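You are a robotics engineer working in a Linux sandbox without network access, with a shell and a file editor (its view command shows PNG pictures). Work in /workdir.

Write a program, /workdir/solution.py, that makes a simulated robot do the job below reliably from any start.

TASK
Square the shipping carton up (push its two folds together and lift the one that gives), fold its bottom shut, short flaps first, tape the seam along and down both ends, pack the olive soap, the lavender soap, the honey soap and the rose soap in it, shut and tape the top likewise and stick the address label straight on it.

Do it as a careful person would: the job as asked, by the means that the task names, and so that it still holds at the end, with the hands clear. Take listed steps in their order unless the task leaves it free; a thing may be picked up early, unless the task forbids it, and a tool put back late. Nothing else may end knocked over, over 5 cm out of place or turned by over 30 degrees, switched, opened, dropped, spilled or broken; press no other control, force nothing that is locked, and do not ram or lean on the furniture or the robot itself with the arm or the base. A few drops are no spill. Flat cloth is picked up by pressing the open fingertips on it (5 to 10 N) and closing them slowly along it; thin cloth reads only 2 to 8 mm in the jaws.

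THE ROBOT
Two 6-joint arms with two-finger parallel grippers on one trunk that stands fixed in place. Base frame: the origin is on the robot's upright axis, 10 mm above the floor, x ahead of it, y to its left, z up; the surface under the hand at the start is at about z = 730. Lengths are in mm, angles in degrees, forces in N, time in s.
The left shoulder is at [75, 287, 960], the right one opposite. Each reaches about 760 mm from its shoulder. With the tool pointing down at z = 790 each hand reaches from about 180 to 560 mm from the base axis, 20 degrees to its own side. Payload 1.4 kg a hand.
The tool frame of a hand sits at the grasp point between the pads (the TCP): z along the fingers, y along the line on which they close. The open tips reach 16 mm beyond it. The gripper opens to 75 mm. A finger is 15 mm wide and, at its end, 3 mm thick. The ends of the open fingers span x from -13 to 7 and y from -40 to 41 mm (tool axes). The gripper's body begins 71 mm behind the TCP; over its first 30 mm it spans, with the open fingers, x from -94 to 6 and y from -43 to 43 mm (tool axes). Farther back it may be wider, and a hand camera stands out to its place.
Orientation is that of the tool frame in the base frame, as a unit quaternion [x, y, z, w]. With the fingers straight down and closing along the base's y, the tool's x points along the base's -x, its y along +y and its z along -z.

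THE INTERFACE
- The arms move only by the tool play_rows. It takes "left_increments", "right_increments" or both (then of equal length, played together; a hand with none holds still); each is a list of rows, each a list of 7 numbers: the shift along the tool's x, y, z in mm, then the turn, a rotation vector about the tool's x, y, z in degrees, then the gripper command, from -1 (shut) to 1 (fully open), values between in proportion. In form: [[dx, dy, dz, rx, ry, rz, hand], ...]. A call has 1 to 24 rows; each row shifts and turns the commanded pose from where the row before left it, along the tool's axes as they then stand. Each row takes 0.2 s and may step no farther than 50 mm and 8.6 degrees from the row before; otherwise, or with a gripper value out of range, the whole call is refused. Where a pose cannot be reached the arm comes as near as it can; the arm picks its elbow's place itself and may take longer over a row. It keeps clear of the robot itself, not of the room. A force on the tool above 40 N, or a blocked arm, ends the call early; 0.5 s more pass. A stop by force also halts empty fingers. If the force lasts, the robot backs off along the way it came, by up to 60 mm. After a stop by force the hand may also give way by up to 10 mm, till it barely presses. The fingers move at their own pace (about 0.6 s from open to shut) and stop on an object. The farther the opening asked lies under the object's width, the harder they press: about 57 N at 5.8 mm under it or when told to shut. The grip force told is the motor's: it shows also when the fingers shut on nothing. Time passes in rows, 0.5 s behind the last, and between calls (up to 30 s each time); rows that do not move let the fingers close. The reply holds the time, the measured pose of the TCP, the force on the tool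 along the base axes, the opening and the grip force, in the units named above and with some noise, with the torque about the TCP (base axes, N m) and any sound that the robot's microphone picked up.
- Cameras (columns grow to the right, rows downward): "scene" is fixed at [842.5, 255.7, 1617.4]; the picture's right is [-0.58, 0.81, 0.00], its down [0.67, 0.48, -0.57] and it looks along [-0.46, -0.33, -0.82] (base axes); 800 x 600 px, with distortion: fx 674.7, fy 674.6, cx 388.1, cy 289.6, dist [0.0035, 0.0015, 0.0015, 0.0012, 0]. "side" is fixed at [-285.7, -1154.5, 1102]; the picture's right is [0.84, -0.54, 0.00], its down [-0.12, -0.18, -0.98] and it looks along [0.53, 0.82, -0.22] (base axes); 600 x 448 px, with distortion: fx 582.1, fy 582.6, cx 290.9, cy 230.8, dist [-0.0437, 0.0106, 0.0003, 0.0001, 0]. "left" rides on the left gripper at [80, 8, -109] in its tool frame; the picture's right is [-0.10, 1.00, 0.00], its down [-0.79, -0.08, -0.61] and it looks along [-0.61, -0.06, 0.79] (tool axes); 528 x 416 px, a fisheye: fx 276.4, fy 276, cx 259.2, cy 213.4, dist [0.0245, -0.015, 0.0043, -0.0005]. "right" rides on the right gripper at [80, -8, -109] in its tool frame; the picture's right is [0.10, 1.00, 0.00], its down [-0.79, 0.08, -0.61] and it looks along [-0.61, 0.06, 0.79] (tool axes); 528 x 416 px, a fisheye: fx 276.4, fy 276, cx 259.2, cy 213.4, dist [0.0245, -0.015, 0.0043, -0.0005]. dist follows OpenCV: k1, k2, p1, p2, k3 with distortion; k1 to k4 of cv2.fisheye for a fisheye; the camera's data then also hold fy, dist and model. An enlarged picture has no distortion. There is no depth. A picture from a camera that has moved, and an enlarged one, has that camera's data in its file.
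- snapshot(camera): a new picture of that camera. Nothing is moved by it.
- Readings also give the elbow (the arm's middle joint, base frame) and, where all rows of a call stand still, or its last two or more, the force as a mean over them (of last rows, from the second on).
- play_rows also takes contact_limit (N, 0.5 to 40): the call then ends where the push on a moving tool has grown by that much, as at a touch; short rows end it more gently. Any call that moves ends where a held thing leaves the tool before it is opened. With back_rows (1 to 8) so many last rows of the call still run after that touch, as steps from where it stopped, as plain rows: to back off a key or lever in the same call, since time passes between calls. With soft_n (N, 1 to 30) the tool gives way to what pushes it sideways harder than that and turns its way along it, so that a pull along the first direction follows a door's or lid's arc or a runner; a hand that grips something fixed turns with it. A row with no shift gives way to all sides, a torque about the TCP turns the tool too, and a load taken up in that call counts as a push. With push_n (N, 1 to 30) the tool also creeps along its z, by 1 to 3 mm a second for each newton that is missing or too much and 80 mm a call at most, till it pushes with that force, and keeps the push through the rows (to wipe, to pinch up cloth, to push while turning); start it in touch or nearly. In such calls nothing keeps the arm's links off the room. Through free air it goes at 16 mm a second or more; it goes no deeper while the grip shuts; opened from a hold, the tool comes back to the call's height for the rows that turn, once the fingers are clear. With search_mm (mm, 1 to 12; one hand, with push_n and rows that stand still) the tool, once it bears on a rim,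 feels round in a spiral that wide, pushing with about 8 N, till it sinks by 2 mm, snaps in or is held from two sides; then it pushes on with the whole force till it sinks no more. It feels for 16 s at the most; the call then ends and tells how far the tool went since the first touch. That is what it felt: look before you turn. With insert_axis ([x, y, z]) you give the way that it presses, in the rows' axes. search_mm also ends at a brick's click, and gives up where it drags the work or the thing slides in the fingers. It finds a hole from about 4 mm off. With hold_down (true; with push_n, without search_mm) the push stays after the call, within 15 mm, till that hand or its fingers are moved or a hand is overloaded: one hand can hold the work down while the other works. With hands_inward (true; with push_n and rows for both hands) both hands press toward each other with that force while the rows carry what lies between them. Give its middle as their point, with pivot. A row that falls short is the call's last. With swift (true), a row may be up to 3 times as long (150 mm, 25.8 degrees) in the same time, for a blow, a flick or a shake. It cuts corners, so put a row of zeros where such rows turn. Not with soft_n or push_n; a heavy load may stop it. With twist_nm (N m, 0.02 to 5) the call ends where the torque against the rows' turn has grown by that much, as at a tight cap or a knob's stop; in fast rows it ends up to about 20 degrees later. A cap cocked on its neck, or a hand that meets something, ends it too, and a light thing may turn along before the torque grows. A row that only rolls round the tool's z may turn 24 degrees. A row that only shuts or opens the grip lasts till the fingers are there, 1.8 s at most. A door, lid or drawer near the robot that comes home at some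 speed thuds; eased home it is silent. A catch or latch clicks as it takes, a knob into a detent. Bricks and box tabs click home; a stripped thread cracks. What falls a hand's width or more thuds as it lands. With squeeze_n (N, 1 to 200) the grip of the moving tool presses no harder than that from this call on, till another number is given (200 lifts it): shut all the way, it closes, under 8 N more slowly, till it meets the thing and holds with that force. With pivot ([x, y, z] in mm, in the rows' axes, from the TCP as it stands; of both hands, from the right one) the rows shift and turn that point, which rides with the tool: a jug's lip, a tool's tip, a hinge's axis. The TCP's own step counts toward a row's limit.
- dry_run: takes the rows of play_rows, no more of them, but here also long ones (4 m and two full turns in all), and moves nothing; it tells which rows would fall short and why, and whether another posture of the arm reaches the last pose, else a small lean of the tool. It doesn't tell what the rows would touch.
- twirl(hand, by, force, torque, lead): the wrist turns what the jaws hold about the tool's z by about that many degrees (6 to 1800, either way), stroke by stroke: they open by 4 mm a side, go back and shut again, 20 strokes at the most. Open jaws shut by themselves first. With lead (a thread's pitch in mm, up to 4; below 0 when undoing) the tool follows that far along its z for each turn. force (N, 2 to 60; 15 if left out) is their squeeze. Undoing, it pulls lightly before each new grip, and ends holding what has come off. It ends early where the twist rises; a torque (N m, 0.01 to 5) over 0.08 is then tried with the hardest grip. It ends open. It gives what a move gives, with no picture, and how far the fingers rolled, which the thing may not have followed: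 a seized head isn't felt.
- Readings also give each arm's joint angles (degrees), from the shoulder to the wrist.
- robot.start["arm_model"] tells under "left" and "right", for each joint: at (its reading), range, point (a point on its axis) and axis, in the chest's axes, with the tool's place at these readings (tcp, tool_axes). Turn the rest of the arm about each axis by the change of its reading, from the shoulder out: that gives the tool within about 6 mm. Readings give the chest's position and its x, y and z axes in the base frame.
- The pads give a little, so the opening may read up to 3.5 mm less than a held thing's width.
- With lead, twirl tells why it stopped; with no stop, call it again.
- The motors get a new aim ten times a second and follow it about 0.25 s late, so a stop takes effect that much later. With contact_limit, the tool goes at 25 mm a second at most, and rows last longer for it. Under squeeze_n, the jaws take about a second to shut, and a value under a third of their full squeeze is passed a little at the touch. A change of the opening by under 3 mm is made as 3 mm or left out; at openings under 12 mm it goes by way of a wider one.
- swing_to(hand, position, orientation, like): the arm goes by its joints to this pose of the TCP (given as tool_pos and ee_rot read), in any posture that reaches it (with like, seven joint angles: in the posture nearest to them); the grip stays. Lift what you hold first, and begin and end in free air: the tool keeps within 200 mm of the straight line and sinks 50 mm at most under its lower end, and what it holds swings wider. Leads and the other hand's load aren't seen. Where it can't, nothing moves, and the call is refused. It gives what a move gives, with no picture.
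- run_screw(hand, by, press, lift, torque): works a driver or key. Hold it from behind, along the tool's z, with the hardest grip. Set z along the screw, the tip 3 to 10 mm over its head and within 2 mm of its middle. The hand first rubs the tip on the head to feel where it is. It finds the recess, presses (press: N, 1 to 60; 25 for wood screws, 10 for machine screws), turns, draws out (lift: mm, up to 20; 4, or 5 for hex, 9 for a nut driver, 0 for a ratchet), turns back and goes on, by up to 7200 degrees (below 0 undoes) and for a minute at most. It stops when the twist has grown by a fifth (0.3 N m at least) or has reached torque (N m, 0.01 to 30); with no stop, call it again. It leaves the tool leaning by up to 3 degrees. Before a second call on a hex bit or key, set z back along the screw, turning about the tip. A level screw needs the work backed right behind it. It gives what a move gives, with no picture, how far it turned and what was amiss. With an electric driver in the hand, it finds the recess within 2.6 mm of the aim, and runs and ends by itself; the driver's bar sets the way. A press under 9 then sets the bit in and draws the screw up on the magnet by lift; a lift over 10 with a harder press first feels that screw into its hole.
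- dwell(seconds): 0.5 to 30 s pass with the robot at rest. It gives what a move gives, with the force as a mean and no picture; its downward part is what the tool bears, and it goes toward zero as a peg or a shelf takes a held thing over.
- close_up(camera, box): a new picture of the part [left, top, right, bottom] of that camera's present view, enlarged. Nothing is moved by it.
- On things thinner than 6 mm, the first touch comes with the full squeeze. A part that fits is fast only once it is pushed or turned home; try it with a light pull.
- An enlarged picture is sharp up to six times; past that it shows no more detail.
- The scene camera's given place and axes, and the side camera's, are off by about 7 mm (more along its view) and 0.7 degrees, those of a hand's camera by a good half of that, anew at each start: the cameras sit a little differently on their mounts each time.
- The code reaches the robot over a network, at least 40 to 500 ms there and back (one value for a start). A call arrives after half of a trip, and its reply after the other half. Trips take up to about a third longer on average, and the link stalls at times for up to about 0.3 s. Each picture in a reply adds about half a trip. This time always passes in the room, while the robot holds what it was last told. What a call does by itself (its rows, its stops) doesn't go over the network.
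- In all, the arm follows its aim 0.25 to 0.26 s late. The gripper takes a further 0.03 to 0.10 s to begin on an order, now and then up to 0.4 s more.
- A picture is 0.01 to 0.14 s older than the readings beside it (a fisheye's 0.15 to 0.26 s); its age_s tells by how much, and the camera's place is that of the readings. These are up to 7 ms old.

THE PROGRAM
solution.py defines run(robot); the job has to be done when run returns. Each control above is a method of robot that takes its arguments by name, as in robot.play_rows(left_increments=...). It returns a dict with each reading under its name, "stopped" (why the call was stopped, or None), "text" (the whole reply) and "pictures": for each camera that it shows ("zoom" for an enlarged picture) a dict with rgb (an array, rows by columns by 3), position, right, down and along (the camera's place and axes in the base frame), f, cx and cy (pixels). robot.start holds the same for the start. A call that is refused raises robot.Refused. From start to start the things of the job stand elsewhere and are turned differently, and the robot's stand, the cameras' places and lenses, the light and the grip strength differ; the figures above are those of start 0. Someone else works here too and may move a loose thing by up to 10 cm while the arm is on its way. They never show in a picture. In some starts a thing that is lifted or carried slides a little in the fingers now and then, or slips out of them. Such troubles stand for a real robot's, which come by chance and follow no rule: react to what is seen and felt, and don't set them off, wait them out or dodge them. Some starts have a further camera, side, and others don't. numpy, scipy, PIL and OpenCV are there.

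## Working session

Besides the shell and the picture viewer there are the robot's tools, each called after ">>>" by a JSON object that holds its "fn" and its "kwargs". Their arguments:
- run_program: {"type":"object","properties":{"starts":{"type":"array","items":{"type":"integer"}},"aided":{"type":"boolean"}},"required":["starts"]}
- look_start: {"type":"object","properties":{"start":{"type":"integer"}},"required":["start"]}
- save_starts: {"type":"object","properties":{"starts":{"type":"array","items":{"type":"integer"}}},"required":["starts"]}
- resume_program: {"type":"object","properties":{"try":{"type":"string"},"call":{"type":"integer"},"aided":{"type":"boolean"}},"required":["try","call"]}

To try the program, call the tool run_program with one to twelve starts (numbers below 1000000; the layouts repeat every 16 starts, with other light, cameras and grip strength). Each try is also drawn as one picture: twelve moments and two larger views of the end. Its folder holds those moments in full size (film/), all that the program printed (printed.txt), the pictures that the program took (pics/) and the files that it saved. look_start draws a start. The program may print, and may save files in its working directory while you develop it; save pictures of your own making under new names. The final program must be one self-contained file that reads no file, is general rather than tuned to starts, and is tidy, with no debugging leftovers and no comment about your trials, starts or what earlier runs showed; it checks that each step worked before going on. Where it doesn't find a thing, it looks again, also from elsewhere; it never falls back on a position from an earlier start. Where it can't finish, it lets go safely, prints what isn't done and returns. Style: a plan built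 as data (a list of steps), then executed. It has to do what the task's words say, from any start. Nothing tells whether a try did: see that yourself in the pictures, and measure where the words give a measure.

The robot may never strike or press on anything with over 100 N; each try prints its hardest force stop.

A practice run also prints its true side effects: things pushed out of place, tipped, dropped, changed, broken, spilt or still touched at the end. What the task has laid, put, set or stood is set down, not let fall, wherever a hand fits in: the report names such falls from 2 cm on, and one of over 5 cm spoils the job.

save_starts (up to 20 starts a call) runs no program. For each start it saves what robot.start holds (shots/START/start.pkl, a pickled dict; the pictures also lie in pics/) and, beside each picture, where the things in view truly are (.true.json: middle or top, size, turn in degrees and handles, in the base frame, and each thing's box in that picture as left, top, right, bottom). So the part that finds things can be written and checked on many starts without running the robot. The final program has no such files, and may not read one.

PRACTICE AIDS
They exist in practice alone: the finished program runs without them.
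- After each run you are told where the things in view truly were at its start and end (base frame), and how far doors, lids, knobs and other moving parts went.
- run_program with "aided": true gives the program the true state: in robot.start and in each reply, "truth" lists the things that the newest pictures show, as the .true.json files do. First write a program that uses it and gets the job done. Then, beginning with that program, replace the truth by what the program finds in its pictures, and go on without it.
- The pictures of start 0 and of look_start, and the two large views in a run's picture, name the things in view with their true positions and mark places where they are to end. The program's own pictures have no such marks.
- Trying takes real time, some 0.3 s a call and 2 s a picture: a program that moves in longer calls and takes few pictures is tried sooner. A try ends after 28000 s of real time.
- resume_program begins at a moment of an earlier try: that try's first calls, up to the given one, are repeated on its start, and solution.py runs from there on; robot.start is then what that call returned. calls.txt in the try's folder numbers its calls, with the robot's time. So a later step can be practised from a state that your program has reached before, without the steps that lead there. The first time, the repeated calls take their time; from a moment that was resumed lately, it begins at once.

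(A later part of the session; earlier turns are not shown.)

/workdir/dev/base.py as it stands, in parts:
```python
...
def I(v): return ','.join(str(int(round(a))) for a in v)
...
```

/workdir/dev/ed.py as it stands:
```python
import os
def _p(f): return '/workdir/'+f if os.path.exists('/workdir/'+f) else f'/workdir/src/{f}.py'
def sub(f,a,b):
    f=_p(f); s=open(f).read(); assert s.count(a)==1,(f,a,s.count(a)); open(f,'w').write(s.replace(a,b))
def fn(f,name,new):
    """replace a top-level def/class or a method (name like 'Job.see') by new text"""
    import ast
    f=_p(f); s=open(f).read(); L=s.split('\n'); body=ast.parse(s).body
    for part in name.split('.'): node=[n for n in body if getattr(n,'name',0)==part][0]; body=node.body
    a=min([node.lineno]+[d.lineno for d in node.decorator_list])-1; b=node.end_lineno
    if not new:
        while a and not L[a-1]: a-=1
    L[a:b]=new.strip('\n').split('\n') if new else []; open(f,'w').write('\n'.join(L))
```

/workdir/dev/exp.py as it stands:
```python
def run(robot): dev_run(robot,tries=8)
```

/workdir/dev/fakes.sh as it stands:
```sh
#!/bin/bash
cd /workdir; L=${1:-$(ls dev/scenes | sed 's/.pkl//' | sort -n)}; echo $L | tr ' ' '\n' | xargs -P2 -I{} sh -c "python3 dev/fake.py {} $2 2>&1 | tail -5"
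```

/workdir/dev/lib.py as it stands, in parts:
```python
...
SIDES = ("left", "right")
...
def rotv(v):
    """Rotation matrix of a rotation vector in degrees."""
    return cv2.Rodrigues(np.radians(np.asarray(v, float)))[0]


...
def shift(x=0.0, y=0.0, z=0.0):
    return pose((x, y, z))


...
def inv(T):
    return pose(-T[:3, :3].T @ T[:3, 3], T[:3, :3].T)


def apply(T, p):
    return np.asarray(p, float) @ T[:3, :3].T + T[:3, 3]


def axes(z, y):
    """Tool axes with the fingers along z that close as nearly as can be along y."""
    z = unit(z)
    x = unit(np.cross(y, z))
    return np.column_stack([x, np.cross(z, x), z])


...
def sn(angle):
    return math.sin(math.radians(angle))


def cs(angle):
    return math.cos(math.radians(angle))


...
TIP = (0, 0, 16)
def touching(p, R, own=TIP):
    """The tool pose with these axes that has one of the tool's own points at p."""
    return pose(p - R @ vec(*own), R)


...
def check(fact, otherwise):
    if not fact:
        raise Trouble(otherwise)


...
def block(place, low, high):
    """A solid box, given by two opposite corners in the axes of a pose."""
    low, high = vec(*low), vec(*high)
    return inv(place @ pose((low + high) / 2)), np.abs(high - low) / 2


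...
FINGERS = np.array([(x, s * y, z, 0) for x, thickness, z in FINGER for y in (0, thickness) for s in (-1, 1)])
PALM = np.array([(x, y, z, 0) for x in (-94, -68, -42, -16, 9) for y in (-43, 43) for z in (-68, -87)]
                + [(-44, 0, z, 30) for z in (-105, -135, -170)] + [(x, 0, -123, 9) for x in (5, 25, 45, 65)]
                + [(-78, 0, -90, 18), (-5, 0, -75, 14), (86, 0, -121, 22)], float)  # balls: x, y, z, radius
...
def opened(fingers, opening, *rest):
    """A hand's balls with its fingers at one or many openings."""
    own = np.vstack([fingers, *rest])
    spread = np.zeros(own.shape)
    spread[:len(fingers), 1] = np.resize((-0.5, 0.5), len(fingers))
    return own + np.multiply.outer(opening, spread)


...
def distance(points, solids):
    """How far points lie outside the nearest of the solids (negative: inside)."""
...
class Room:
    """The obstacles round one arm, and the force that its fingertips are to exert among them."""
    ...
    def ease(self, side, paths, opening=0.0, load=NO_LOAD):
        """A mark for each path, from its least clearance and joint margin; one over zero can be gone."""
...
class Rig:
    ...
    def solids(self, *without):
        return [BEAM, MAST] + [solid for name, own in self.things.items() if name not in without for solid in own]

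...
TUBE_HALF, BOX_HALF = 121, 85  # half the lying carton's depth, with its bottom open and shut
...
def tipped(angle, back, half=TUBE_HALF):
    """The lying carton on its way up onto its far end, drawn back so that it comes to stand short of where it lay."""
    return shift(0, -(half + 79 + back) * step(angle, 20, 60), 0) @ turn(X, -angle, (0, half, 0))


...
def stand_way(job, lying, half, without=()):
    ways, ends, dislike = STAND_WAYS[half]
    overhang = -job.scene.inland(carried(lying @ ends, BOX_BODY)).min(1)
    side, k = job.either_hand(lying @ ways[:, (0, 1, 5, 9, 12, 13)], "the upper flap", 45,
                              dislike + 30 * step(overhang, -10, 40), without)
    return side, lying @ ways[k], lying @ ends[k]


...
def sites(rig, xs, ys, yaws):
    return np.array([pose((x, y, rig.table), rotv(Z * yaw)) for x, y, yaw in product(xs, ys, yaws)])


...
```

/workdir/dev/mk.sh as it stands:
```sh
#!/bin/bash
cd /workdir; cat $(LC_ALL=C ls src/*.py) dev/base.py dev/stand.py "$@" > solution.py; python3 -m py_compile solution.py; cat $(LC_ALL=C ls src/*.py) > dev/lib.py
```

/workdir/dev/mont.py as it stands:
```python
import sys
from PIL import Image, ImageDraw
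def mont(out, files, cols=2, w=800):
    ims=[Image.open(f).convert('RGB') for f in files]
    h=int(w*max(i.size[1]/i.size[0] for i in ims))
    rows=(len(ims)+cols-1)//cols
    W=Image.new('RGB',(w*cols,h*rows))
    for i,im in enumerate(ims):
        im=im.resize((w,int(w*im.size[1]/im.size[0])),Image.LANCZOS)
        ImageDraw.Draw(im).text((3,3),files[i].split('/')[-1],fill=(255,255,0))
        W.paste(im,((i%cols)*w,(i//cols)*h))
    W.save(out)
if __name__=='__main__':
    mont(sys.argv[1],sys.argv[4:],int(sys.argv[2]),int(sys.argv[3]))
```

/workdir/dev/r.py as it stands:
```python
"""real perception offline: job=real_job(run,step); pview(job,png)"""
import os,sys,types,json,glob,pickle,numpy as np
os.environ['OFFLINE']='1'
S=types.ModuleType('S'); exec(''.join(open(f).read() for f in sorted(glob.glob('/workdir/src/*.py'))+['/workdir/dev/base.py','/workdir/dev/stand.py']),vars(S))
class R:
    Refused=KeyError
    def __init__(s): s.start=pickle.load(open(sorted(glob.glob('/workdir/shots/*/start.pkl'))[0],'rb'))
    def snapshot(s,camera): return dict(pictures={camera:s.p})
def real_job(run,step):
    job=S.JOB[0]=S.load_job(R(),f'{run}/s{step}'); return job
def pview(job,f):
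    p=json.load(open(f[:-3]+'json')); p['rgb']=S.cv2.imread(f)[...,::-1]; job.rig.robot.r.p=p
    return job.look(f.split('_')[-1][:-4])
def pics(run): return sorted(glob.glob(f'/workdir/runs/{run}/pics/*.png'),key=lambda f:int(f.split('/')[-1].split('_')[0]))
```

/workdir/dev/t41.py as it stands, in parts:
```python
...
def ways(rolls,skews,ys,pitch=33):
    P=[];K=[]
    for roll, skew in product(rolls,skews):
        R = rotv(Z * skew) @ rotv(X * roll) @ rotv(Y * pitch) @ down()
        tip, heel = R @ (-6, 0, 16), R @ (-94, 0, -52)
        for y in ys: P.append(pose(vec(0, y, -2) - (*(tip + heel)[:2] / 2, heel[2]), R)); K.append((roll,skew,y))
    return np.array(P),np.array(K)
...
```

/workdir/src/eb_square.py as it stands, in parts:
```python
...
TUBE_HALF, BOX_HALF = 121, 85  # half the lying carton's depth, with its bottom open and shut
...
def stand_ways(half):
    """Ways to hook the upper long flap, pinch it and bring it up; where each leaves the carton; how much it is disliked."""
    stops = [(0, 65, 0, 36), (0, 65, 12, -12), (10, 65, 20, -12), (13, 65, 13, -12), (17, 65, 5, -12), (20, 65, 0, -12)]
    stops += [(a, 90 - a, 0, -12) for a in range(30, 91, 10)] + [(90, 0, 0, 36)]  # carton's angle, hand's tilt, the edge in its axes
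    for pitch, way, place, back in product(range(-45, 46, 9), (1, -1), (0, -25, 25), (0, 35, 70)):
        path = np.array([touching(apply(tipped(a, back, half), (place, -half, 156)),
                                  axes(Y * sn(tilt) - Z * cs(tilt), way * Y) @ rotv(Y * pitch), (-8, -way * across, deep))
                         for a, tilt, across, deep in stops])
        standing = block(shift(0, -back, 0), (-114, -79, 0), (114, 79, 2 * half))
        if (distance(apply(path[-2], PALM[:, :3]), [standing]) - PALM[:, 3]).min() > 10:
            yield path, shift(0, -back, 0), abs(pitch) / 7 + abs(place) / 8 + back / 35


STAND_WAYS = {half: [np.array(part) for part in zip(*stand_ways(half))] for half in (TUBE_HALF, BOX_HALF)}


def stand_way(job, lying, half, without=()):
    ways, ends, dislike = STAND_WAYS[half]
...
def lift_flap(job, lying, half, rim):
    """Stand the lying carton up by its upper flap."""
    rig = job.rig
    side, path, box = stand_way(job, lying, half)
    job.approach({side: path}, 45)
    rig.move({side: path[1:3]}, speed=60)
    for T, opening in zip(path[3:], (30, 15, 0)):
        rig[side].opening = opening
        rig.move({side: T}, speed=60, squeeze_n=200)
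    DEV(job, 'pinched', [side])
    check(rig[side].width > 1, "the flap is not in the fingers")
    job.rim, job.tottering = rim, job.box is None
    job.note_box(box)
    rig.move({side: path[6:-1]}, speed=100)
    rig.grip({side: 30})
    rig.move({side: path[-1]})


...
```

```bash
cd /workdir; cut -c1-200 runs/102_start180/log.txt; cut -c1-200 runs/103_start172/log.txt; ls runs/102_start180 runs/103_start172 | grep png | tr '\n' ' '
```

```text
#14 [353] 637s stand the carton on its bottom
[360] pinched |r 455,-189,944 e0,4,-6 2d F-2,-2,0 w33.5
  [368] carton r 361,-358,-74 d 138,-61,8 a 0,0,0,0 true 3,1,0,0 sh 90/88 q 49/4
  [371] carton r 331,-344,-54 d -21,-25,21 a 0,-19,0,-53 true 3,1,0,0 sh 90/88 q 52/10
  [374] carton l 342,-359,-64 d 18,0,-11 a 0,-19,0,-53 true 3,1,0,0 sh 90/88 q 54/11
  orange -60,-60,-60
#15 [378] end
#11 [245] 479s tape the bottom
  [249] gun r d 1,-2,0 q 96/1
  slide r 566,-515,771 0,0,36 at 31,0,30 tilt 45
  [254] gun r d 1,2,0 q 56/1
[256] slide |r 578,-574,775 e-2,-2,1 0d F-2,1,1 w21.8
[258] slid |r 514,-566,775 e-1,-3,1 1d F-1,2,0 w21.8
  [264] gun r d 2,0,0 q 96/1
  [268] gun r d -1,-1,0 q 79/1
  [272] held 14,-10,7 q 54/0
   hold 22 -2,2,31
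  [280] held 14,-11,7 q 54/0
  [282] heard: rip, rip
   roller -5,-2,2 at 126,-12,-15
   roller 1,4,7 at 110,10,0
  [285] heard: rip, rip, rip
   roller 4,-7,-3 at 10,12,15
   brace -85,58,5 -93,56,-13 3,-2,23
  [292] heard: rip, rip, rip
  [293] heard: rip
   roller 1,-4,-3 at -102,12,53
  [294] right SHORT: row 6 (row 6: other arm; short by 7.0 mm and 0.0 degrees)
   roller 0,0,6 at -135,-16,55
  [296] heard: rip, rip
   roller 5,-3,10 at -126,-55,55
   brace -93,56,-12 1,0,24
  [298] heard: snap
  [307] held 16,-14,6 q 53/0
  [313] gun r d 1,-3,0 q 77/0
  [317] carton r 518,-101,-54 d -1,1,-1 a 90,90,90,90 true 90,90,90,90 sh 88/88 q 93/1
#12 [325] end
000_scene_pinched.png film.png 000_scene_slide.png 001_scene_slid.png 002_scene_roll.png 003_scene_roll.png 004_scene_roll.png film.png 
```

View /workdir/runs/102_start180/film.png

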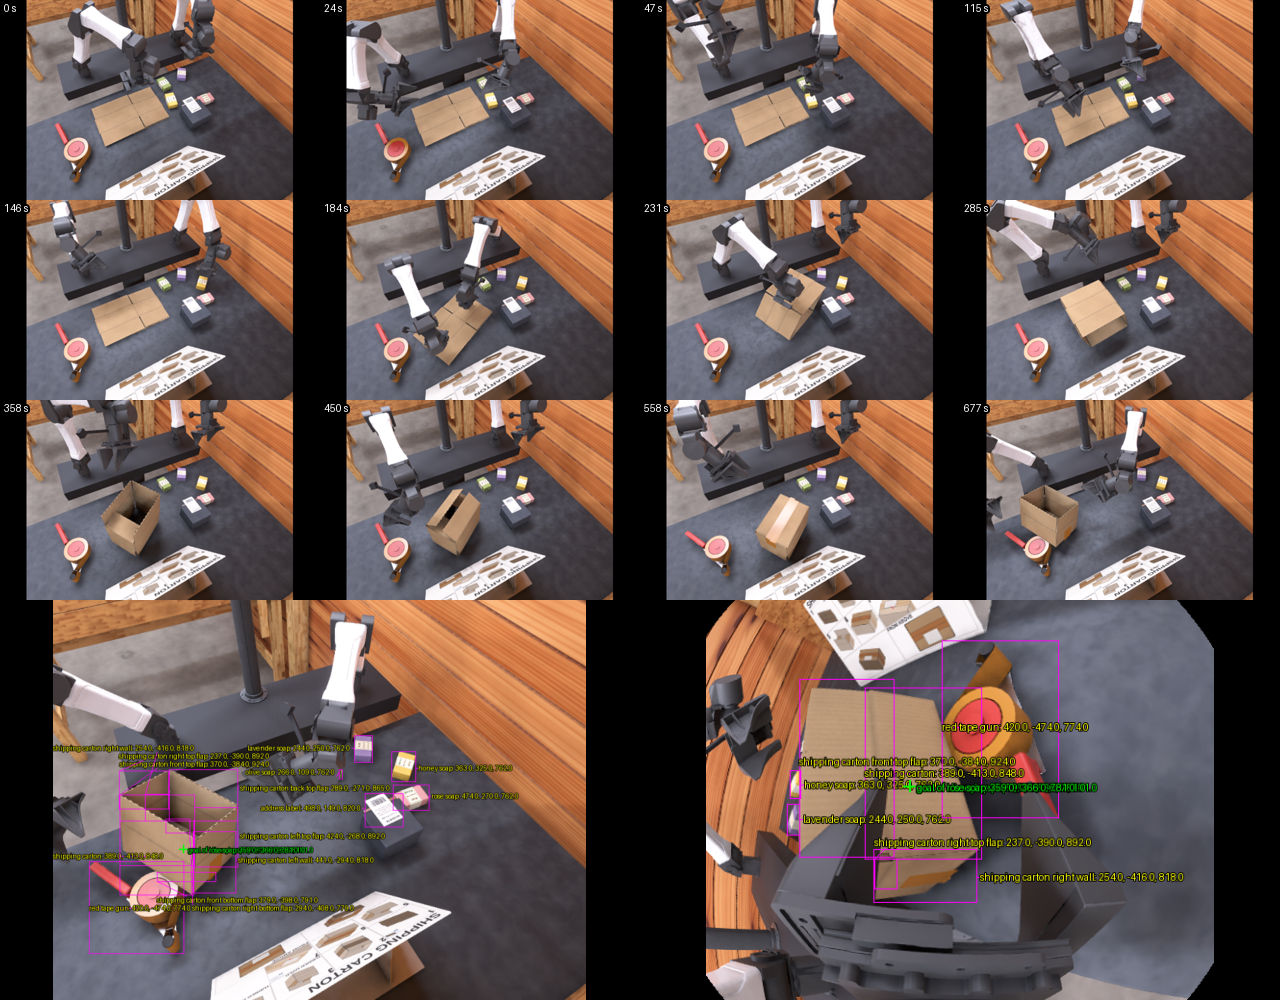

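```bash
cd /workdir/dev; cat > t52.py <<'E'
from r import *
globals().update({k:v for k,v in vars(S).items() if not k.startswith('__')})
def info(job,lying,half):
    side,path,box=stand_way(job,lying,half); P=inv(lying)@path
    out=[]
    for T,a,o in zip(P[1:6],(0,10,13,17,20),(45,45,30,15,0)):
        C=tipped(a,0,half)
        walls=[block(C,(s*110,-half,0),(s*114,half,158)) for s in(-1,1)]
        own=opened(FINGERS,o,PALM); out.append(round((distance(apply(T,own[:,:3]),walls)-own[:,3]).min()))
    return side[0],'tip',I(apply(P[1],TIP)),'z',I(100*P[1][:3,2]),'x',I(100*P[1][:3,0]),out
for d in sorted(glob.glob('/workdir/runs/089_*')+glob.glob('/workdir/runs/101_*')):
    run=os.path.basename(d)
    if os.path.exists(d+'/s14.pkl'):
        job=real_job(run,14); print(run,*info(job,job.box,BOX_HALF))
E
python3 t52.py; python3 mont.py m.png 1 900 ../runs/102_start180/000_scene_pinched.png
```

```text
089_start144 l tip -11,-57,156 z 71,64,-30 x -71,64,-30 [34, 36, 35, 34, 34]
089_start147 r tip -8,-55,155 z 0,91,-42 x -100,0,0 [48, 46, 46, 47, 47]
089_start148 r tip -13,-56,156 z 16,90,-42 x 99,-14,7 [28, 26, 26, 26, 26]
089_start151 r tip -13,-56,156 z 16,90,-42 x 99,-14,7 [28, 26, 26, 26, 26]
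089_start152 r tip 20,-61,158 z 45,81,-38 x 89,-41,19 [15, 15, 15, 15, 15]
089_start153 r tip -20,-61,158 z -45,81,-38 x -89,-41,19 [15, 15, 15, 15, 15]
089_start154 l tip -11,-57,156 z 71,64,-30 x -71,64,-30 [34, 36, 35, 34, 34]
089_start155 l tip -11,-57,156 z 71,64,-30 x -71,64,-30 [34, 36, 35, 34, 34]
089_start156 r tip -45,-61,158 z -45,81,-38 x -89,-41,19 [35, 37, 36, 35, 35]
089_start157 r tip -20,-61,158 z -45,81,-38 x -89,-41,19 [15, 15, 15, 15, 15]
089_start159 r tip 20,-61,158 z 45,81,-38 x 89,-41,19 [15, 15, 15, 15, 15]
101_start169 r tip 12,-56,156 z 16,90,-42 x 99,-14,7 [34, 32, 32, 32, 32]
101_start170 l tip -11,-57,156 z 71,64,-30 x -71,64,-30 [34, 36, 35, 34, 34]
101_start171 l tip -11,-57,156 z 71,64,-30 x -71,64,-30 [34, 36, 35, 34, 34]
101_start177 l tip -11,-57,156 z 71,64,-30 x -71,64,-30 [34, 36, 35, 34, 34]
101_start178 r tip -8,-55,155 z 0,91,-42 x -100,0,0 [48, 46, 46, 47, 47]
101_start180 r tip -20,-61,158 z -45,81,-38 x -89,-41,19 [15, 15, 15, 15, 15]
101_start181 r tip -17,-55,155 z 0,91,-42 x 100,0,0 [40, 38, 38, 38, 38]
101_start182 r tip -20,-61,158 z -45,81,-38 x -89,-41,19 [15, 15, 15, 15, 15]
101_start189 r tip 20,-61,158 z 45,81,-38 x 89,-41,19 [15, 15, 15, 15, 15]
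101_start190 r tip 20,-61,158 z 45,81,-38 x 89,-41,19 [15, 15, 15, 15, 15]
101_start191 r tip -8,-55,155 z 0,91,-42 x -100,0,0 [48, 46, 46, 47, 47]
```

View /workdir/dev/m.png

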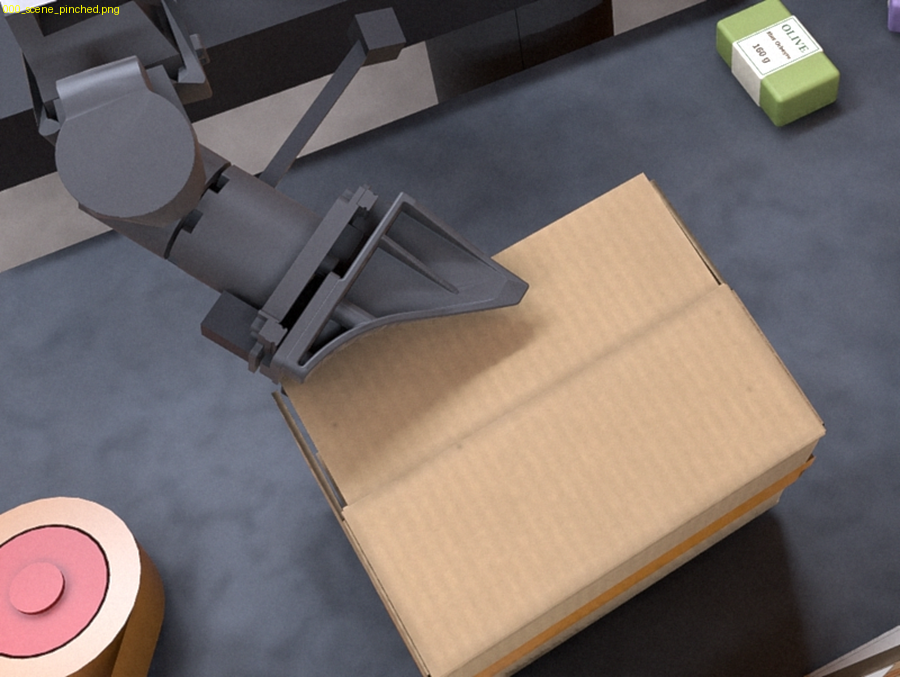

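```bash
cd /workdir; python3 - <<'E'
import sys; sys.path.insert(0,'dev')
from ed import *
sub('src/eb_square.py','[standing]) - PALM[:, 3]).min() > 10:','[standing]) - PALM[:, 3]).min() > 20:')
sub('src/eb_square.py','''    check(rig[side].width > 1, "the flap is not in the fingers")
    job.rim''','''    check(1 < rig[side].width < 20, "the flap is not in the fingers")
    job.rim''')
E
cd dev; cat >> t52.py <<'E'
    for st,half in ((14,BOX_HALF),(6,TUBE_HALF)):
      if os.path.exists(d+f'/s{st}.pkl'):
        job=real_job(run,st); L=job.box if st==14 else job.sites['stand']; ways=STAND_WAYS[half][0]
        room=Room(job.rig.table, job.rig.solids("carton")); m=np.array([room.ease(s,L@ways[:, (0, 1, 5, 9, 12, 13)],45) for s in SIDES]); print('      ',st,m.max(1).round(),(m>5).sum(1),end='')
    print()
E
python3 t52.py
```

```text
089_start144 l tip -11,-57,156 z 71,64,-30 x -71,64,-30 [34, 36, 35, 34, 34]
       14 [22. 11.] [ 3 19]       6 [-25.   9.] [0 2]
089_start147 r tip -8,-55,155 z 0,91,-42 x -100,0,0 [48, 46, 46, 47, 47]
       14 [21. 13.] [ 4 12]       6 [-45.  12.] [0 2]
089_start148 r tip -13,-56,156 z 16,90,-42 x 99,-14,7 [28, 26, 26, 26, 26]
       14 [16. 21.] [ 1 15]       6 [11. 12.] [1 5]

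089_start151 r tip -13,-56,156 z 16,90,-42 x 99,-14,7 [28, 26, 26, 26, 26]
       14 [ 8. 19.] [ 1 13]       6 [10. 16.] [ 1 11]
089_start152 r tip -9,-58,157 z 31,86,-40 x 95,-28,13 [16, 13, 13, 13, 13]
       14 [11. 14.] [1 9]       6 [-32.   8.] [0 1]
089_start153 l tip -11,-57,156 z 71,64,-30 x -71,64,-30 [34, 36, 35, 34, 34]
       14 [20. 15.] [1 9]       6 [ 4. 23.] [0 5]
089_start154 l tip -11,-57,156 z 71,64,-30 x -71,64,-30 [34, 36, 35, 34, 34]
       14 [22. 12.] [ 4 16]       6 [-24.  12.] [0 5]
089_start155 l tip -11,-57,156 z 71,64,-30 x -71,64,-30 [34, 36, 35, 34, 34]
       14 [22. 10.] [ 4 10]       6 [-19.   6.] [0 2]
089_start156 r tip -16,-58,157 z -31,86,-40 x -95,-28,13 [22, 20, 20, 20, 20]
       14 [-21.  11.] [ 0 11]       6 [2. 2.] [0 0]
089_start157 r tip -9,-58,157 z 31,86,-40 x 95,-28,13 [16, 13, 13, 13, 13]
       14 [ 6. 15.] [1 7]       6 [-48.   6.] [0 2]
089_start159 r tip 9,-58,157 z -31,86,-40 x -95,-28,13 [16, 13, 13, 13, 13]
       14 [13. 15.] [ 1 10]       6 [-43.   6.] [0 5]
101_start169 r tip 12,-56,156 z 16,90,-42 x 99,-14,7 [34, 32, 32, 32, 32]
       14 [5. 9.] [0 7]       6 [ 4. 23.] [0 5]
101_start170 l tip -11,-57,156 z 71,64,-30 x -71,64,-30 [34, 36, 35, 34, 34]
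       14 [23. 11.] [4 8]       6 [-13.   4.] [0 0]
101_start171 l tip -11,-57,156 z 71,64,-30 x -71,64,-30 [34, 36, 35, 34, 34]
       14 [22. 10.] [ 4 11]       6 [6. 7.] [1 1]
       6 [3. 2.] [0 0]
101_start177 l tip -11,-57,156 z 71,64,-30 x -71,64,-30 [34, 36, 35, 34, 34]
       14 [22. 11.] [ 5 21]       6 [-46.   9.] [0 1]
101_start178 r tip -8,-55,155 z 0,91,-42 x -100,0,0 [48, 46, 46, 47, 47]
       14 [6. 9.] [ 1 11]       6 [22.  3.] [2 0]
101_start180 r tip 12,-56,156 z 16,90,-42 x 99,-14,7 [34, 32, 32, 32, 32]
       14 [-9. 16.] [ 0 26]       6 [19. 14.] [1 3]
101_start181 r tip -17,-55,155 z 0,91,-42 x 100,0,0 [40, 38, 38, 38, 38]
       14 [18. 15.] [ 1 11]       6 [-122.   19.] [0 7]
101_start182 r tip 8,-55,155 z 0,91,-42 x 100,0,0 [48, 46, 46, 47, 47]
       14 [-12.  13.] [ 0 24]       6 [-11.   7.] [0 2]
101_start189 r tip -12,-56,156 z -16,90,-42 x -99,-14,7 [34, 32, 32, 32, 32]
       14 [18. 14.] [ 4 13]       6 [-49.   6.] [0 2]
101_start190 r tip -9,-58,157 z 31,86,-40 x 95,-28,13 [16, 13, 13, 13, 13]
       14 [-8. 17.] [0 8]       6 [21.  5.] [3 0]
101_start191 r tip -8,-55,155 z 0,91,-42 x -100,0,0 [48, 46, 46, 47, 47]
       14 [21. 14.] [ 3 15]       6 [-41.   7.] [0 3]
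```

```bash
cd /workdir; python3 - <<'E'
import sys; sys.path.insert(0,'dev')
from ed import *
sub('src/eb_square.py','''        path = np.array([touching(apply(tipped(a, back, half), (place, -half, 156)),
                                  axes(Y * sn(tilt) - Z * cs(tilt), way * Y) @ rotv(Y * pitch), (-8, -way * across, deep))
                         for a, tilt, across, deep in stops])
        standing = block(shift(0, -back, 0), (-114, -79, 0), (114, 79, 2 * half))
        if (distance(apply(path[-2], PALM[:, :3]), [standing]) - PALM[:, 3]).min() > 20:
            yield path, shift(0, -back, 0), abs(pitch) / 7 + abs(place) / 8 + back / 35
''','''        standing = block(shift(0, -back, 0), (-114, -79, 0), (114, 79, 2 * half))
        for less in (0, 8):  # The flap's edge must not get between the heels of the fingers.
            path = np.array([touching(apply(tipped(a, back, half), (place, -half, 156)),
                                      axes(Y * sn(tilt) - Z * cs(tilt), way * Y) @ rotv(Y * pitch), (-8, -way * across, deep + less))
                             for a, tilt, across, deep in stops])
            if (distance(apply(path[-2], PALM[:, :3]), [standing]) - PALM[:, 3]).min() > 18:
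                yield path, shift(0, -back, 0), abs(pitch) / 7 + abs(place) / 8 + back / 35 + less
                break
''')
E
cd dev; python3 t52.py | grep -v "^0.*l tip" | cut -c1-90 | paste - - | head -20; python3 - <<'E'
from r import *
print([len(w[0]) for w in S.STAND_WAYS.values()])
E
cd ..; dev/mk.sh dev/exp.py; ls dev/scenes | tr '\n' ' '
```

```text
       14 [22. 12.] [ 3 20]       6 [-25.   9.] [0 2]	089_start147 r tip -8,-55,155 z 0,91,-42 x -100,0,0 [48, 46, 46, 47, 47]
       14 [21. 13.] [ 4 14]       6 [-45.  12.] [0 2]	089_start148 r tip -13,-56,156 z 16,90,-42 x 99,-14,7 [28, 26, 26, 26, 26]
       14 [16. 21.] [ 1 18]       6 [11. 12.] [1 5]	
089_start151 r tip -13,-56,156 z 16,90,-42 x 99,-14,7 [28, 26, 26, 26, 26]	       14 [ 8. 19.] [ 1 15]       6 [10. 16.] [ 1 11]
089_start152 r tip -9,-58,157 z 31,86,-40 x 95,-28,13 [16, 13, 13, 13, 13]	       14 [11. 14.] [ 1 10]       6 [-32.   8.] [0 1]
       14 [20. 15.] [ 1 10]       6 [ 4. 23.] [0 5]	       14 [22. 12.] [ 4 18]       6 [-24.  12.] [0 5]
       14 [22. 10.] [ 4 10]       6 [-19.   6.] [0 2]	089_start156 r tip -16,-58,157 z -31,86,-40 x -95,-28,13 [22, 20, 20, 20, 20]
       14 [-21.  11.] [ 0 11]       6 [2. 2.] [0 0]	089_start157 r tip -9,-58,157 z 31,86,-40 x 95,-28,13 [16, 13, 13, 13, 13]
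       14 [ 6. 15.] [1 9]       6 [-48.   6.] [0 2]	089_start159 r tip 9,-58,157 z -31,86,-40 x -95,-28,13 [16, 13, 13, 13, 13]
       14 [13. 15.] [ 1 12]       6 [-43.   6.] [0 5]	101_start169 r tip 12,-56,156 z 16,90,-42 x 99,-14,7 [34, 32, 32, 32, 32]
       14 [5. 9.] [0 7]       6 [ 4. 23.] [0 5]	101_start170 l tip -11,-57,156 z 71,64,-30 x -71,64,-30 [34, 36, 35, 34, 34]
       14 [23. 11.] [4 8]       6 [-13.   4.] [0 0]	101_start171 l tip -11,-57,156 z 71,64,-30 x -71,64,-30 [34, 36, 35, 34, 34]
       14 [22. 11.] [ 4 12]       6 [6. 7.] [1 1]	       6 [3. 2.] [0 0]
101_start177 l tip -11,-57,156 z 71,64,-30 x -71,64,-30 [34, 36, 35, 34, 34]	       14 [22. 14.] [ 5 22]       6 [-46.   9.] [0 1]
101_start178 r tip -8,-55,155 z 0,91,-42 x -100,0,0 [48, 46, 46, 47, 47]	       14 [6. 9.] [ 1 11]       6 [22.  3.] [2 0]
101_start180 r tip 12,-56,156 z 16,90,-42 x 99,-14,7 [34, 32, 32, 32, 32]	       14 [-9. 16.] [ 0 27]       6 [19. 14.] [1 3]
101_start181 r tip -17,-55,155 z 0,91,-42 x 100,0,0 [40, 38, 38, 38, 38]	       14 [18. 15.] [ 1 14]       6 [-122.   19.] [0 7]
101_start182 r tip 8,-55,155 z 0,91,-42 x 100,0,0 [48, 46, 46, 47, 47]	       14 [-12.  14.] [ 0 25]       6 [-11.   7.] [0 2]
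101_start189 r tip -12,-56,156 z -16,90,-42 x -99,-14,7 [34, 32, 32, 32, 32]	       14 [18. 14.] [ 4 14]       6 [-49.   6.] [0 2]
101_start190 r tip -9,-58,157 z 31,86,-40 x 95,-28,13 [16, 13, 13, 13, 13]	       14 [-8. 17.] [ 0 11]       6 [21.  5.] [3 0]
[132, 132]
0.pkl 1.pkl 10.pkl 101.pkl 102.pkl 103.pkl 104.pkl 106.pkl 109.pkl 11.pkl 110.pkl 111.pkl 112.pkl 114.pkl 115.pkl 116.pkl 117.pkl 119.pkl 12.pkl 121.pkl 123.pkl 124.pkl 125.pkl 126.pkl 128.pkl 129.pkl 13.pkl 130.pkl 131.pkl 132.pkl 133.pkl 134.pkl 135.pkl 136.pkl 137.pkl 14.pkl 141.pkl 142.pkl 15.pkl 2.pkl 3.pkl 4.pkl 49.pkl 5.pkl 50.pkl 51.pkl 53.pkl 54.pkl 6.pkl 61.pkl 62.pkl 63.pkl 64.pkl 65.pkl 67.pkl 68.pkl 69.pkl 7.pkl 70.pkl 71.pkl 72.pkl 73.pkl 74.pkl 76.pkl 77.pkl 8.pkl 80.pkl 82.pkl 84.pkl 85.pkl 86.pkl 89.pkl 9.pkl 91.pkl 92.pkl 94.pkl 95.pkl 96.pkl 97.pkl 98.pkl 99.pkl 
```

```bash
cd /workdir; python3 - <<'E'
import sys; sys.path.insert(0,'dev')
from ed import *
sub('src/eb_square.py','''        standing = block(shift(0, -back, 0), (-114, -79, 0), (114, 79, 2 * half))
        for less in (0, 8):  # The flap's edge must not get between the heels of the fingers.
            path = np.array([touching(apply(tipped(a, back, half), (place, -half, 156)),
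                                      axes(Y * sn(tilt) - Z * cs(tilt), way * Y) @ rotv(Y * pitch), (-8, -way * across, deep + less))
                             for a, tilt, across, deep in stops])
            if (distance(apply(path[-2], PALM[:, :3]), [standing]) - PALM[:, 3]).min() > 18:
                yield path, shift(0, -back, 0), abs(pitch) / 7 + abs(place) / 8 + back / 35 + less
                break
''','''        path = np.array([touching(apply(tipped(a, back, half), (place, -half, 156)),
                                  axes(Y * sn(tilt) - Z * cs(tilt), way * Y) @ rotv(Y * pitch), (-8, -way * across, deep))
                         for a, tilt, across, deep in stops])
        standing = block(shift(0, -back, 0), (-114, -79, 0), (114, 79, 2 * half))
        if (distance(apply(path[-2], PALM[:, :3]), [standing]) - PALM[:, 3]).min() > 18:
            yield path, shift(0, -back, 0), abs(pitch) / 7 + abs(place) / 8 + back / 35
''')
E
dev/mk.sh dev/exp.py; sed -n '/^#1 /,/^#7 /p' runs/101_start181/log.txt | grep -v "lift\|lag\|drag F" | cut -c1-170; SHOW="FAIL|site shut" timeout 570 dev/fakes.sh "128 129 130 131 132 133 134 135 136 137 106 123 124 141 142 111" 15
```

```text
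#1 [59] 94s choose where to work
  site shut 430,-200 -55 d 8
  site turn 410,-190 -86 d 1
  site pack 440,-40 -130 d 5
  site square 425,-280 -88 d 6
  site stand 448,-413 -72 d 5
#2 [60] 120s move the soaps out of the way
  [63] olive l d -1,0,0 q 95/1
  shift olive r -> 500,170 -45
  [67] olive r d 2,2,0 q 92/1
  [80] olive r d -1,0,0 q 98/0
  shift olive l -> 460,230 -30
  [84] olive l d 0,0,-1 q 96/2
  [96] lavender r d -1,1,0 q 97/0
  shift lavender l -> 540,190 -15
  [100] lavender l d 2,-2,0 q 95/2
  [112] honey r d 0,-1,0 q 98/0
  shift honey l -> 620,110 -30
  [117] honey l d -2,0,0 q 94/2
  [129] rose r d 1,0,0 q 97/0
  shift rose l -> 660,230 -45
  [133] rose l d -3,1,0 q 89/1
#3 [143] 258s look at the flat carton
  [146] carton r 404,-279,-92 d -2,2,-1 a 2 true [2.0] q 91/2
#4 [147] 265s slide the flat carton within reach
  [160] carton r 419,-282,-86 d 1,-13,0 a 2 true [2.0] q 85/1
#5 [161] 291s square the carton up
[180] pressed |r 418,-344,928 e-2,-7,3 2d F2,-4,9 w74.9
[184] bent |r 414,-250,891 e2,4,5 2d F0,1,3 w74.9
  [191] carton l 420,-272,-87 d -10,2,-1 a 84 true [84.2] q 82/1
#6 [192] 346s stand the carton bottom up
  nudge l 129,13,12 at -116,-21,10 for 142,21,15
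[196] nudged |l 381,-257,770 e-1,1,2 0d F2,-4,-2 w0.0
  [200] carton r 437,-393,-76 d -7,-2,0 a 66 true [65.9] q 86/1
TROUBLE [200] the carton does not stay square @stand_up
  [209] carton r 436,-392,-76 d -1,0,0 a 66 true [65.9] q 85/1
TROUBLE [209] the left hand has no clear way to the fold @stand_up>square_up
  [218] carton r 436,-392,-76 d 0,0,0 a 66 true [65.9] q 85/1
[225] pinched |r 395,-397,973 e-1,2,1 0d F-1,1,-1 w2.6
  [233] carton r 389,-450,-76 d 44,10,0 a 0,0,0,0 true -0,1,0,0 sh 69/69 q 67/4
#7 [234] 422s bring the carton before the hands
L128 robot 508s cpu 34s 
L129 robot 541s cpu 45s 
L130 robot 496s cpu 35s 
L131 robot 551s cpu 38s 
L132 robot 500s cpu 37s 
L133 robot 587s cpu 38s 
L134 robot 525s cpu 46s 
L135 robot 479s cpu 46s 
L137 robot 479s cpu 52s 
L136 robot 534s cpu 83s 
L106 robot 470s cpu 32s 
L123 robot 490s cpu 42s 
L124 robot 484s cpu 48s 
L141 robot 517s cpu 42s 
L142 robot 527s cpu 48s 
L111 robot 535s cpu 52s 
```

```bash
cd /workdir; for d in runs/08[0-9]_* runs/101_*; do [ -f $d/log.txt ] || continue; awk -v n=$(basename $d) '/ carton .* true \[/{ if(w){print n, nl, pz, "before", b, "after", $10, "d", $6; w=0}; b=$10} /^  nudge/{nl=$2" "$3" at "$5; w=1} /nudged/{pz=$4" "$5" "$7}' $d/log.txt; done; python3 dev/mont.py dev/m.png 2 600 runs/101_start181/*nudged.png runs/101_start180/002*nudged.png
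```

```text
086_start128 l 57,-12,-24 at -118,84,30 504,-71,780 e-2,-1,-1 F3,-2,-1 before  after [68.3] d -22,6,6
086_start128 r -22,2,-12 at 117,-105,30 285,-288,783 e2,0,0 F-1,2,1 before [68.3] after [69.5] d -16,5,-3
087_start128 l 104,-20,-22 at -117,42,10 465,-112,761 e-3,-1,-1 F3,-3,-1 before  after [72.8] d 1,6,5
087_start128 r -22,2,-9 at 117,-84,10 310,-365,765 e1,1,1 F-1,2,1 before [72.8] after [77.1] d -10,-4,3
089_start144 l 81,-11,-15 at -119,42,10 456,-63,769 e1,0,-1 F0,-2,-3 before [85.5] after [75.0] d -5,4,1
089_start144 r -22,2,-10 at 116,-105,10 304,-325,770 e0,-2,-1 F-2,2,1 before [75.0] after [74.9] d -3,1,1
089_start147 l 81,11,15 at -117,-42,10 317,-159,764 e-2,1,0 F1,-2,-2 before [85.1] after [73.8] d -6,-2,-4
089_start148 l 70,-8,-13 at -117,42,10 413,1,755 e-4,5,-3 F2,0,-2 before [85.3] after [80.9] d 39,3,3
089_start152 l 81,11,15 at -116,-42,10 331,-139,755 e1,0,-1 F2,-2,0 before [86.2] after [74.9] d -2,-4,-3
089_start154 l 22,-2,-10 at -118,105,10 509,-55,775 e-2,-9,8 F0,-4,0 before [87.4] after [83.2] d 3,-2,2
089_start154 r -22,2,-10 at 117,-105,10 287,-310,769 e-1,0,-2 F-1,2,0 before [83.2] after [82.4] d -5,-1,3
089_start155 l 69,-12,-19 at -118,63,10 507,-37,762 e2,0,-1 F2,-1,-2 before [85.8] after [77.3] d 4,0,3
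089_start157 l 129,13,12 at -116,-21,10 350,-132,762 e0,-1,-1 F1,-1,-1 before [83.6] after [74.7] d -2,0,0
089_start157 l 34,1,3 at -116,-21,10 361,-163,762 e0,-1,-1 F1,-2,-2 before [74.7] after [73.6] d -5,-1,-1
089_start159 l 116,-22,-22 at -119,42,10 473,-73,764 e-1,0,-2 F2,-1,-2 before [85.7] after [83.3] d -24,4,2
089_start159 l 34,-2,-6 at -118,42,10 484,-89,763 e-1,0,-1 F2,-2,-3 before [83.3] after [81.8] d -17,1,4
101_start170 l 80,-16,-22 at -118,63,10 481,-56,749 e-1,-1,-1 F1,-2,-2 before [84.3] after [76.0] d 8,1,2
101_start177 l 106,-9,-10 at -117,21,10 466,-94,767 e0,-1,0 F-2,0,-1 before [84.7] after [78.3] d 11,1,0
101_start177 r -22,0,-2 at 116,-21,10 368,-372,770 e0,1,2 F0,0,0 before [78.3] after [78.2] d 6,0,1
101_start180 l 57,-8,-16 at -118,63,10 439,1,768 e0,-1,1 F1,-2,-1 before [86.0] after [78.0] d 7,1,2
101_start180 r -22,2,-10 at 117,-105,10 302,-291,766 e3,-2,-4 F-2,1,0 before [78.0] after [79.4] d 0,-2,3
101_start181 l 129,13,12 at -116,-21,10 381,-257,770 e-1,1,2 F2,-4,-2 before [84.2] after [65.9] d -7,-2,0
101_start182 l 22,-1,-4 at -117,42,10 488,-22,767 e3,-2,-2 F1,-2,-2 before [87.0] after [82.3] d 6,0,0
101_start189 l 129,13,12 at -116,-21,10 351,-130,761 e-2,1,-2 F1,-2,-2 before [84.9] after [71.4] d -6,-1,-1
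101_start189 l 34,1,3 at -116,-21,10 362,-157,762 e-2,1,-1 F1,0,-1 before [71.4] after [71.4] d -7,1,-2
101_start189 l 10,0,1 at -116,-21,10 366,-157,761 e-1,2,-2 F2,-2,-2 before [71.4] after [71.4] d -5,-1,-1
101_start191 l 116,-22,-22 at -117,42,10 478,-71,761 e2,-2,0 F2,-1,-2 before [85.4] after [76.1] d 24,7,3
```

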